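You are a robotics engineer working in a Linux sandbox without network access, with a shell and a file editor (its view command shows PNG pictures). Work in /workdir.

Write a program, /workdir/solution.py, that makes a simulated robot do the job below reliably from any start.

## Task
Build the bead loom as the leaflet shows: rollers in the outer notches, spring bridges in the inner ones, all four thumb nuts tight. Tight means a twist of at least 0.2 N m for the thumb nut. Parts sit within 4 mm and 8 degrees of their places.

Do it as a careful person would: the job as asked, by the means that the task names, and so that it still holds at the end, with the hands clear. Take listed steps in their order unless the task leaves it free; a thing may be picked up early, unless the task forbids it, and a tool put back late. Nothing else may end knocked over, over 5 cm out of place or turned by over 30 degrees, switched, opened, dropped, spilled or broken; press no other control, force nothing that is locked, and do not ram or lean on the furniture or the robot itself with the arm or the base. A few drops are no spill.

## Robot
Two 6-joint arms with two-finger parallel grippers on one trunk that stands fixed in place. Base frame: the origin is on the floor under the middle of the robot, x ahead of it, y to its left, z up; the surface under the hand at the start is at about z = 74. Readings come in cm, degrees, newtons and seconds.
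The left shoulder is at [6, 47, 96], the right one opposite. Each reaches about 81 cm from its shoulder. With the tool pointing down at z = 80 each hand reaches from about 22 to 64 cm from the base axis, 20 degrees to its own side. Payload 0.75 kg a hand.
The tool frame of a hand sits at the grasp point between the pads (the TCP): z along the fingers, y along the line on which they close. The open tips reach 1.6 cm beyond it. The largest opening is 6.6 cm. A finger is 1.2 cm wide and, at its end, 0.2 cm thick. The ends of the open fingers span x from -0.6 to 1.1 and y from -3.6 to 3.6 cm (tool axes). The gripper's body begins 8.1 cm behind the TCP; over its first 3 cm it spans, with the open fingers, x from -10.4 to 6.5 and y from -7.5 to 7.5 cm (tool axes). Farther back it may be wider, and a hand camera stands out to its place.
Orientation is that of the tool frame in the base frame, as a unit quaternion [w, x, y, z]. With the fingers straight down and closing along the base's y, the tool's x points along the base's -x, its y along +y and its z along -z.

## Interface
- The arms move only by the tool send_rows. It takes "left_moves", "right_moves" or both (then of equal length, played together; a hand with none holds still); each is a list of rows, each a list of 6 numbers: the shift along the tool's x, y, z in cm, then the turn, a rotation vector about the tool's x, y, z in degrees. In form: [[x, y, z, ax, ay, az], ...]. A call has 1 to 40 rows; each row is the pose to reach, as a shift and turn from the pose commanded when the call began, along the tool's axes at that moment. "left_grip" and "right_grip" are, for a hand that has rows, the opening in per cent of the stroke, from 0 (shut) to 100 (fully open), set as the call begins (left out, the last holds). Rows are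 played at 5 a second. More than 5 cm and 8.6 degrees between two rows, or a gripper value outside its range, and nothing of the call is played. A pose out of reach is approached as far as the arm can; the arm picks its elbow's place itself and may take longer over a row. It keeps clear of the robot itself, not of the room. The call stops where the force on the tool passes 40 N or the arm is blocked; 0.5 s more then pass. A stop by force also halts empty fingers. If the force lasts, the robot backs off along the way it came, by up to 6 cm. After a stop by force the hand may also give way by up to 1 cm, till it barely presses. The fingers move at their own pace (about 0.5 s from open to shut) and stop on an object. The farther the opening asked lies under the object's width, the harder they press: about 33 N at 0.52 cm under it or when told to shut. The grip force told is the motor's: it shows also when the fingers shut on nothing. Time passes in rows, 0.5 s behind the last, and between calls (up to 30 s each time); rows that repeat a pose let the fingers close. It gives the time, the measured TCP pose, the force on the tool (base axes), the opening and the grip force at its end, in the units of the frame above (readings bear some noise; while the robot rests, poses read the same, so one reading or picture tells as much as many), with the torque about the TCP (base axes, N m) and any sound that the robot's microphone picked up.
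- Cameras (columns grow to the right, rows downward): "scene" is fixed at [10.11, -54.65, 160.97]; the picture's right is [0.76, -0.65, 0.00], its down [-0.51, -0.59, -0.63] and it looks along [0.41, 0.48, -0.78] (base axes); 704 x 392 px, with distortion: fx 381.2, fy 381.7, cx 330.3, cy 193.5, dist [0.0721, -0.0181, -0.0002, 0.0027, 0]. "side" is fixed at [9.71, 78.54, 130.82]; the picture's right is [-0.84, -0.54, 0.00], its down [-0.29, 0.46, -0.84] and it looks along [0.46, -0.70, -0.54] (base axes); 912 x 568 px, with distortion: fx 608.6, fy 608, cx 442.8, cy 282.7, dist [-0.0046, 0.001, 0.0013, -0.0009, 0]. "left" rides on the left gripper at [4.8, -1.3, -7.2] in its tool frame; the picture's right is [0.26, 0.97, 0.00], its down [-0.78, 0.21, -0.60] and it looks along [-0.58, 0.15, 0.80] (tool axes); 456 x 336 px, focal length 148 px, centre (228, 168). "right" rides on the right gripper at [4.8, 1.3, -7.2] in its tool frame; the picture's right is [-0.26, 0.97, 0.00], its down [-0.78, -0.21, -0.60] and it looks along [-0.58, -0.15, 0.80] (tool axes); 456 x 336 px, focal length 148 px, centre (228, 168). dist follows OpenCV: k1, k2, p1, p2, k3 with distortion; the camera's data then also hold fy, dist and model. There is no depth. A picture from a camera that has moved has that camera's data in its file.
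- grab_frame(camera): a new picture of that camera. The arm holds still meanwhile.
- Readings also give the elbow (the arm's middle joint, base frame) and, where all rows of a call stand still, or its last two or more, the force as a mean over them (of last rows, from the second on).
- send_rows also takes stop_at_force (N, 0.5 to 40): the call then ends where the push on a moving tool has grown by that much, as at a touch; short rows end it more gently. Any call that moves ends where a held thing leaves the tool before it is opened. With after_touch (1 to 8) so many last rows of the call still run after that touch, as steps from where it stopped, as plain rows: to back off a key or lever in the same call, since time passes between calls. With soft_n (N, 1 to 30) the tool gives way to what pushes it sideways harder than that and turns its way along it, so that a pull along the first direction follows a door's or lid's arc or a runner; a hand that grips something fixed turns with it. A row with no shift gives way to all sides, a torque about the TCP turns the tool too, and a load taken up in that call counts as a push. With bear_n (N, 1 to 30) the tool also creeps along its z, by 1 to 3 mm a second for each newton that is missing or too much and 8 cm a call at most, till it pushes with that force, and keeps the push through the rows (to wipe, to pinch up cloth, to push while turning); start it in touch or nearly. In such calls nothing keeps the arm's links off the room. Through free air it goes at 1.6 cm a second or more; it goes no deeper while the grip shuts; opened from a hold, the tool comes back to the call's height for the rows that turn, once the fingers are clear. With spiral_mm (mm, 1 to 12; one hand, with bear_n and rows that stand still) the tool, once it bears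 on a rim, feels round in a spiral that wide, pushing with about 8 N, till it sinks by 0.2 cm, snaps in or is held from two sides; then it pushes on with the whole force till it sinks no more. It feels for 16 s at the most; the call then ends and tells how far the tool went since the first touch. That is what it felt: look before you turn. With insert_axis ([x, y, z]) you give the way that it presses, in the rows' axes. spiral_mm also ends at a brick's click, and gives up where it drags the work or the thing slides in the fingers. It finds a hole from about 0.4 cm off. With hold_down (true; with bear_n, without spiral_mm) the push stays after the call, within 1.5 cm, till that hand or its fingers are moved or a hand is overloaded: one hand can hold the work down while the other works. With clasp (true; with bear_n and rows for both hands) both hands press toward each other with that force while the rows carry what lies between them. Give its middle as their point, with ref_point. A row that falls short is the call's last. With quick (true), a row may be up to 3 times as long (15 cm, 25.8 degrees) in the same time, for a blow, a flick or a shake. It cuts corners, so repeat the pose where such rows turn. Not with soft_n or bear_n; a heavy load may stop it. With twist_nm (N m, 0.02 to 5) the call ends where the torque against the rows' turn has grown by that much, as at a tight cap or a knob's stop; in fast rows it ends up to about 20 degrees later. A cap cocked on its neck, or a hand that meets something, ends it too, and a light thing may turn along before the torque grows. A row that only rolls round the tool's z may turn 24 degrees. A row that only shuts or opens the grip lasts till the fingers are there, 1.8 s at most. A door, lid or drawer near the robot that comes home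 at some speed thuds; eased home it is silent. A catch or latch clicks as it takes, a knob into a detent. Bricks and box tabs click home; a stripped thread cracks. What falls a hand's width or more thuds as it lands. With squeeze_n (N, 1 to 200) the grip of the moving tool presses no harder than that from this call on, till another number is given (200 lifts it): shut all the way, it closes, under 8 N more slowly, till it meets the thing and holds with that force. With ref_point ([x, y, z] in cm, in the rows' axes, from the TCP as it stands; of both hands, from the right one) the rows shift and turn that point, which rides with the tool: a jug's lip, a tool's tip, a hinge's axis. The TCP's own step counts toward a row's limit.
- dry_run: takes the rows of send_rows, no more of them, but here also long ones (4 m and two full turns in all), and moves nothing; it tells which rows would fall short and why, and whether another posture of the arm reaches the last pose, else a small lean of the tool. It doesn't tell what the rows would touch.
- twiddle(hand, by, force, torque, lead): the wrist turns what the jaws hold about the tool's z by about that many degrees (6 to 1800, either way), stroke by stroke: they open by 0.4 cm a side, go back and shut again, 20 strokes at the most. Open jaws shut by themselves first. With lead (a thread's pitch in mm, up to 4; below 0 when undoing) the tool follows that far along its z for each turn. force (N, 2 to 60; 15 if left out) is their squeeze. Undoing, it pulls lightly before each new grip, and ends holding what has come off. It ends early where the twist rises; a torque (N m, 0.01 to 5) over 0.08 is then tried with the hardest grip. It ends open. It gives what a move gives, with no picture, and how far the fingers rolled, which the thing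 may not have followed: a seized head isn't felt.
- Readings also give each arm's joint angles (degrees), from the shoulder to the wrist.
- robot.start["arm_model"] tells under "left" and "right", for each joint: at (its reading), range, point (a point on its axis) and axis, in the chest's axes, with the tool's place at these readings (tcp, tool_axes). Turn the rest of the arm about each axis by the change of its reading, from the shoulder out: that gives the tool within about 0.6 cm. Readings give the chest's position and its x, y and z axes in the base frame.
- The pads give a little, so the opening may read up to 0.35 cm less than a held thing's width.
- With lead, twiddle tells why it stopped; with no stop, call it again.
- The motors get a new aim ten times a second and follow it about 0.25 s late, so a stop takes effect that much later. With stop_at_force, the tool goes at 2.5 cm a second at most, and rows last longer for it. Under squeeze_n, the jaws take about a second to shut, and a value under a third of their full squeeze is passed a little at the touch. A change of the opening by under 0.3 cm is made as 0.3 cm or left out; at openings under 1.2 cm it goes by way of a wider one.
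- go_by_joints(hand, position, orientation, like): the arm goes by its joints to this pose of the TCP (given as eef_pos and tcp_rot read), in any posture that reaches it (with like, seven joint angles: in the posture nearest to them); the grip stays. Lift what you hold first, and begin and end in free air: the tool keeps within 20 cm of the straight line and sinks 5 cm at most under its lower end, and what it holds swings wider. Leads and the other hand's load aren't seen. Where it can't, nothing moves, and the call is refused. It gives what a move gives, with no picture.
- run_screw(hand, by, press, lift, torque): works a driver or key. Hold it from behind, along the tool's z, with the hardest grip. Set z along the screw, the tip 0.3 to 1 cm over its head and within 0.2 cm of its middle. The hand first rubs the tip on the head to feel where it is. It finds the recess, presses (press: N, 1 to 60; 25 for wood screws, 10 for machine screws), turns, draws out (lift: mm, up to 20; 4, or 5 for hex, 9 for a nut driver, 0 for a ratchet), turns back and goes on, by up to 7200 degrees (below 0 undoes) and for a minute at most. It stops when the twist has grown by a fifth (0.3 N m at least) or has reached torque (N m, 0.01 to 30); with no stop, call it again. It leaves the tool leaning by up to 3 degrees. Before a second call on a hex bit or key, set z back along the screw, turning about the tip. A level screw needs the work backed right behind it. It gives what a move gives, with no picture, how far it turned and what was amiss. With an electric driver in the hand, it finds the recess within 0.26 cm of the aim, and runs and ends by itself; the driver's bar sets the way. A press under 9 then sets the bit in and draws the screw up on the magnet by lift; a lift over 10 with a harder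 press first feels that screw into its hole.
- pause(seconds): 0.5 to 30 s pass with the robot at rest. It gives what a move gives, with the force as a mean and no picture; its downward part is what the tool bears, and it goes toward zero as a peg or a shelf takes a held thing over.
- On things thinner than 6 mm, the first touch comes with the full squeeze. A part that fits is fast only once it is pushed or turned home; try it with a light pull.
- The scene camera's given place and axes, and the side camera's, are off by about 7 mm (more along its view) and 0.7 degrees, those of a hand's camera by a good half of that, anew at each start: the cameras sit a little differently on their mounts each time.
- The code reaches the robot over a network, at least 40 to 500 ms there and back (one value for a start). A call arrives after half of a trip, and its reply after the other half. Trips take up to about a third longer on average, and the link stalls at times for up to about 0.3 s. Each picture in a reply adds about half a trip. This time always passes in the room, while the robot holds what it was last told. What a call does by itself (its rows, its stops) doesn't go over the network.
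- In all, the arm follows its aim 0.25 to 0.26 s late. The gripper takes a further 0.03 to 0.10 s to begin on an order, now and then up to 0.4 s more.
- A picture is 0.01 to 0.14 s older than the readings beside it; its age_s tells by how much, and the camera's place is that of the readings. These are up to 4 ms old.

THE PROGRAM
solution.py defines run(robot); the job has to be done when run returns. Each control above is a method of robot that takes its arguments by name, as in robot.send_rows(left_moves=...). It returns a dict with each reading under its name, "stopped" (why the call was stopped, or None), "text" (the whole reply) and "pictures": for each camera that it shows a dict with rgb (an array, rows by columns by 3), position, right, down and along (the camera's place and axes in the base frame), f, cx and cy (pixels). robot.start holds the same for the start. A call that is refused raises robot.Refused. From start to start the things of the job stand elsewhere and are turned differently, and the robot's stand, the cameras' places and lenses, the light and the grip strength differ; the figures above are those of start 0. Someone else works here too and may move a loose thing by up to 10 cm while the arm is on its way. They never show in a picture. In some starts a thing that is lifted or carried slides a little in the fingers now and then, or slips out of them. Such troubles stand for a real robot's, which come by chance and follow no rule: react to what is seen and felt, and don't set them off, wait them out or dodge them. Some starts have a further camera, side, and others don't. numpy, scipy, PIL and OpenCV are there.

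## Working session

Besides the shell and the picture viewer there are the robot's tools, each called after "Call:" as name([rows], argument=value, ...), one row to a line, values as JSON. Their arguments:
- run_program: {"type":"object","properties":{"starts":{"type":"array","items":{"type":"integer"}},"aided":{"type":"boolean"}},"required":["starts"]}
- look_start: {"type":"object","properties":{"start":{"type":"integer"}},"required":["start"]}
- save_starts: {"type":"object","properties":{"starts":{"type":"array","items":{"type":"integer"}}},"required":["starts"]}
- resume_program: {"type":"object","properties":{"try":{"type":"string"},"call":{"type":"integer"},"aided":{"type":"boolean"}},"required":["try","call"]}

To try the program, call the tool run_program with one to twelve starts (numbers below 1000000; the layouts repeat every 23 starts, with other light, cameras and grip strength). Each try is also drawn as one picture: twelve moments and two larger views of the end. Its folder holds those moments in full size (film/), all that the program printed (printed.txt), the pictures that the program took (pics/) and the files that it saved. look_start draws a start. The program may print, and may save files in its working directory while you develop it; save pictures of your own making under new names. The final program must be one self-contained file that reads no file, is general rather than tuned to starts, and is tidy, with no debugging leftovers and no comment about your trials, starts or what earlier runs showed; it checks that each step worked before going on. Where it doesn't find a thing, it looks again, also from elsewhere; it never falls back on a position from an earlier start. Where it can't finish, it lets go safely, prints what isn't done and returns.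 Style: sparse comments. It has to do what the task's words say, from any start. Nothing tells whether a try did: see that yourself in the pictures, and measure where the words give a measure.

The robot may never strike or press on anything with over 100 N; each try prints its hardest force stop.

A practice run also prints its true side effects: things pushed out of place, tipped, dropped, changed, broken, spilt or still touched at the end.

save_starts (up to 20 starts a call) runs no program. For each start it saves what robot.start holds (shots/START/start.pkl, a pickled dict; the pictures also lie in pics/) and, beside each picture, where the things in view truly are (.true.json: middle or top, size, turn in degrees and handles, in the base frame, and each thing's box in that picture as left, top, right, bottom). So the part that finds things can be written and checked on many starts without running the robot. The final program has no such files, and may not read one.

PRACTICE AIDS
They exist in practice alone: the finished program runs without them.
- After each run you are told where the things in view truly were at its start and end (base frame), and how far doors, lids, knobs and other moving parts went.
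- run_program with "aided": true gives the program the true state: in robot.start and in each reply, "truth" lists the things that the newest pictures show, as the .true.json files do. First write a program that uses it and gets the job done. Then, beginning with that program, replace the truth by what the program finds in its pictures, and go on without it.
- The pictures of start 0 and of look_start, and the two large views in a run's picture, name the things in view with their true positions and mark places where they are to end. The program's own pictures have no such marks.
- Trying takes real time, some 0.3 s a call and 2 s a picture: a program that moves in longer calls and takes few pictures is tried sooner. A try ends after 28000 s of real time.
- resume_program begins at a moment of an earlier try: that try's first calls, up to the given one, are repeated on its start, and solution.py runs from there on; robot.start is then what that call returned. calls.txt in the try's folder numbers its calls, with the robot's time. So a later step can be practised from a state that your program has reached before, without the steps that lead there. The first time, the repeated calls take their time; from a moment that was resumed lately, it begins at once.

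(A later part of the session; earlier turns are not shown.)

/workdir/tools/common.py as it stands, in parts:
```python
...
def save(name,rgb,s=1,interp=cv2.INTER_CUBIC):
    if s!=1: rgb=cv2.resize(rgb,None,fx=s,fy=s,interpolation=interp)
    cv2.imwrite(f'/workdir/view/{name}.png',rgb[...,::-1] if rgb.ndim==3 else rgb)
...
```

View /workdir/view/ends051b.png

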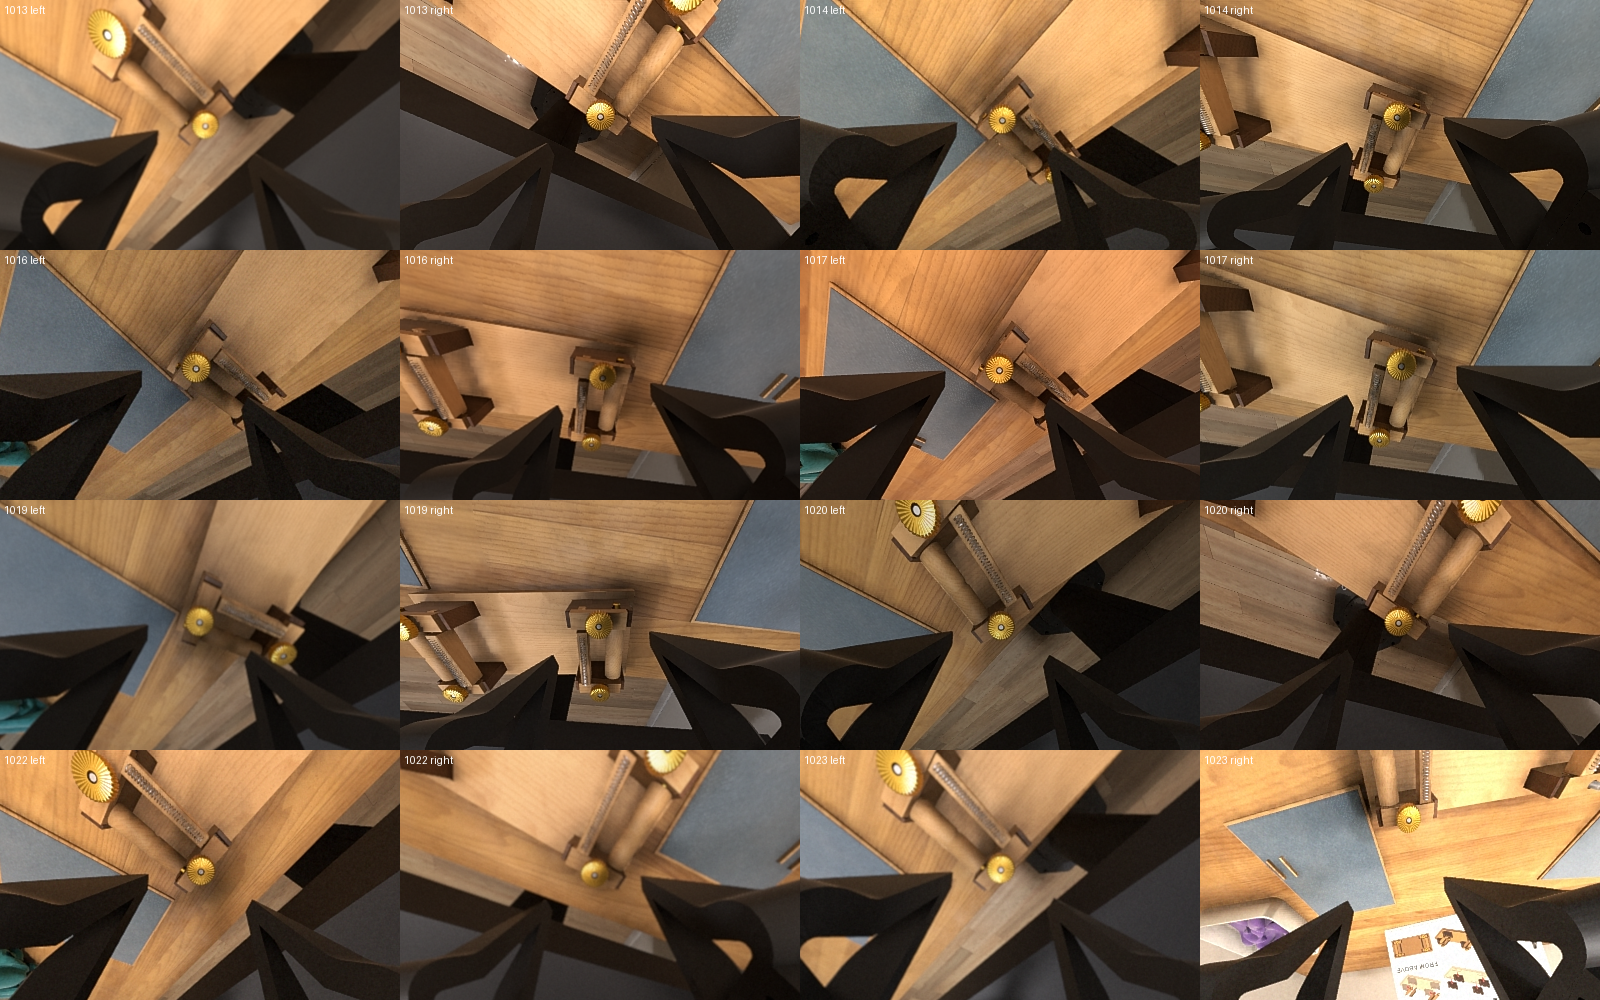

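```bash
cd /workdir; python3 -c "
from PIL import Image;import glob
im=Image.open(sorted(glob.glob('runs/051_start1023/film/*.png'))[-1]).convert('RGB').crop((260,90,520,290)).resize((780,600),Image.LANCZOS);im.save('view/end1023.png')"
cmp solution.py final_v2.py && echo "solution = final_v2"; wc -l solution.py; head -22 solution.py | cut -c1-125; grep -n "^ *# \|  # " solution.py | cut -c1-120 | head -40; grep -n "print(" solution.py | cut -c1-120; grep -nE "\b(open\(|truth|pickle|np\.load|imread|imwrite|savez)" solution.py | cut -c1-100
```

```text
solution = final_v2
3875 solution.py
"""Builds the bead loom: cheeks, rollers, spring bridges, clamp bars, then the thumb nuts, tightened.

The hand cameras survey the table; fitting the parts' shapes to their pictures finds the parts and calibrates the arms.
Lengths are in cm, angles in degrees, poses are 4 x 4 matrices.
"""
import base64
import collections
import functools
import itertools
import zlib

import cv2
import numpy as np
from scipy import ndimage
from scipy.spatial.distance import cdist
from scipy.spatial.transform import Rotation

X, Y, Z = np.eye(3)


class Trouble(Exception):
    """A step did not work."""
90:# ---------------------------------------------------------------- shapes (cm)
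211:# the robot's own deck and the feet of its arms, with the room that it keeps around them
215:# ---------------------------------------------------------------- arm geometry
233:    # joint offsets, sag of three joints, shoulder place, tool shift and lean
293:# ---------------------------------------------------------------- telling what each pixel shows
297:# kernel size, channels in, channels out
349:# ---------------------------------------------------------------- fitting shapes to pictures
685:# ---------------------------------------------------------------- what stands on the table
687:# the ways that a part can rest, as turns from its upright pose
691:# the rests in which a part may be set down on its way to a seat, the most useful first
974:# ---------------------------------------------------------------- grasps
1097:            # A cheek that is pushed from the side, or beside its bore, binds on the stud.
1250:# ---------------------------------------------------------------- moving the arms
1428:# ---------------------------------------------------------------- looking, reaching, taking
1430:# x, y (on the arm's own side), z, heading (outward) and forward tilt of the views that survey the table
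1607:            # The fingertips are drawn to the bottom of the notches.
1708:# ---------------------------------------------------------------- the job
1713:# The heights over its seat at which a part may catch on its way down, each with the turn that takes it past.
1717:# The turns, in its own axes, with which a part may lie caught over its seat.
1724:# heading and length of a shift, and a turn
1757:    # ---- bringing the base within reach
1874:    # ---- choosing what to do next
1970:    # ---- seating a part
2014:            # Banked, the lower edges of a bridge's tabs slide across till they catch on the notches' far walls.
2035:            # A bar tends to rest just over its seat, where the stud's thread ends.
2112:    # ---- tightening a nut
2189:    # ---- the whole job
2291:# the segmenter's weights
2244:                    print('Trying again:', trouble)
2269:                print('Trying again:', trouble)
2288:        print(job.report())
```

View /workdir/view/end1023.png

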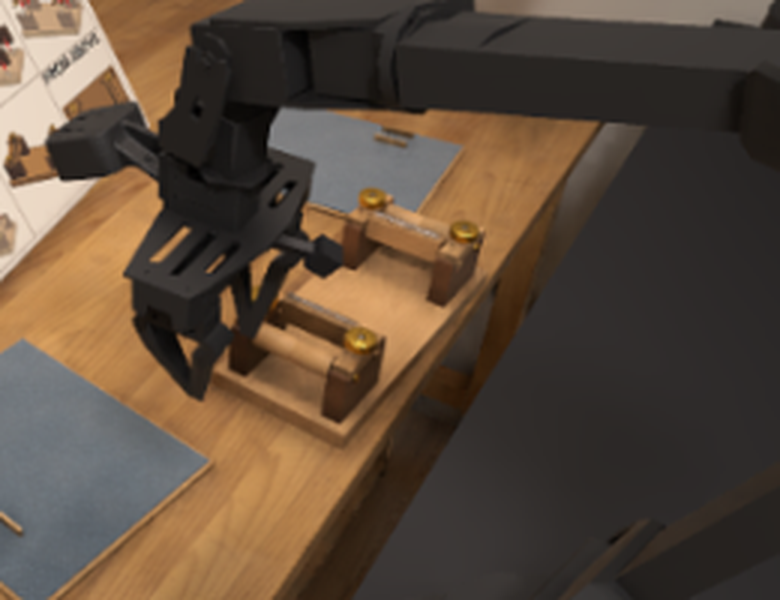

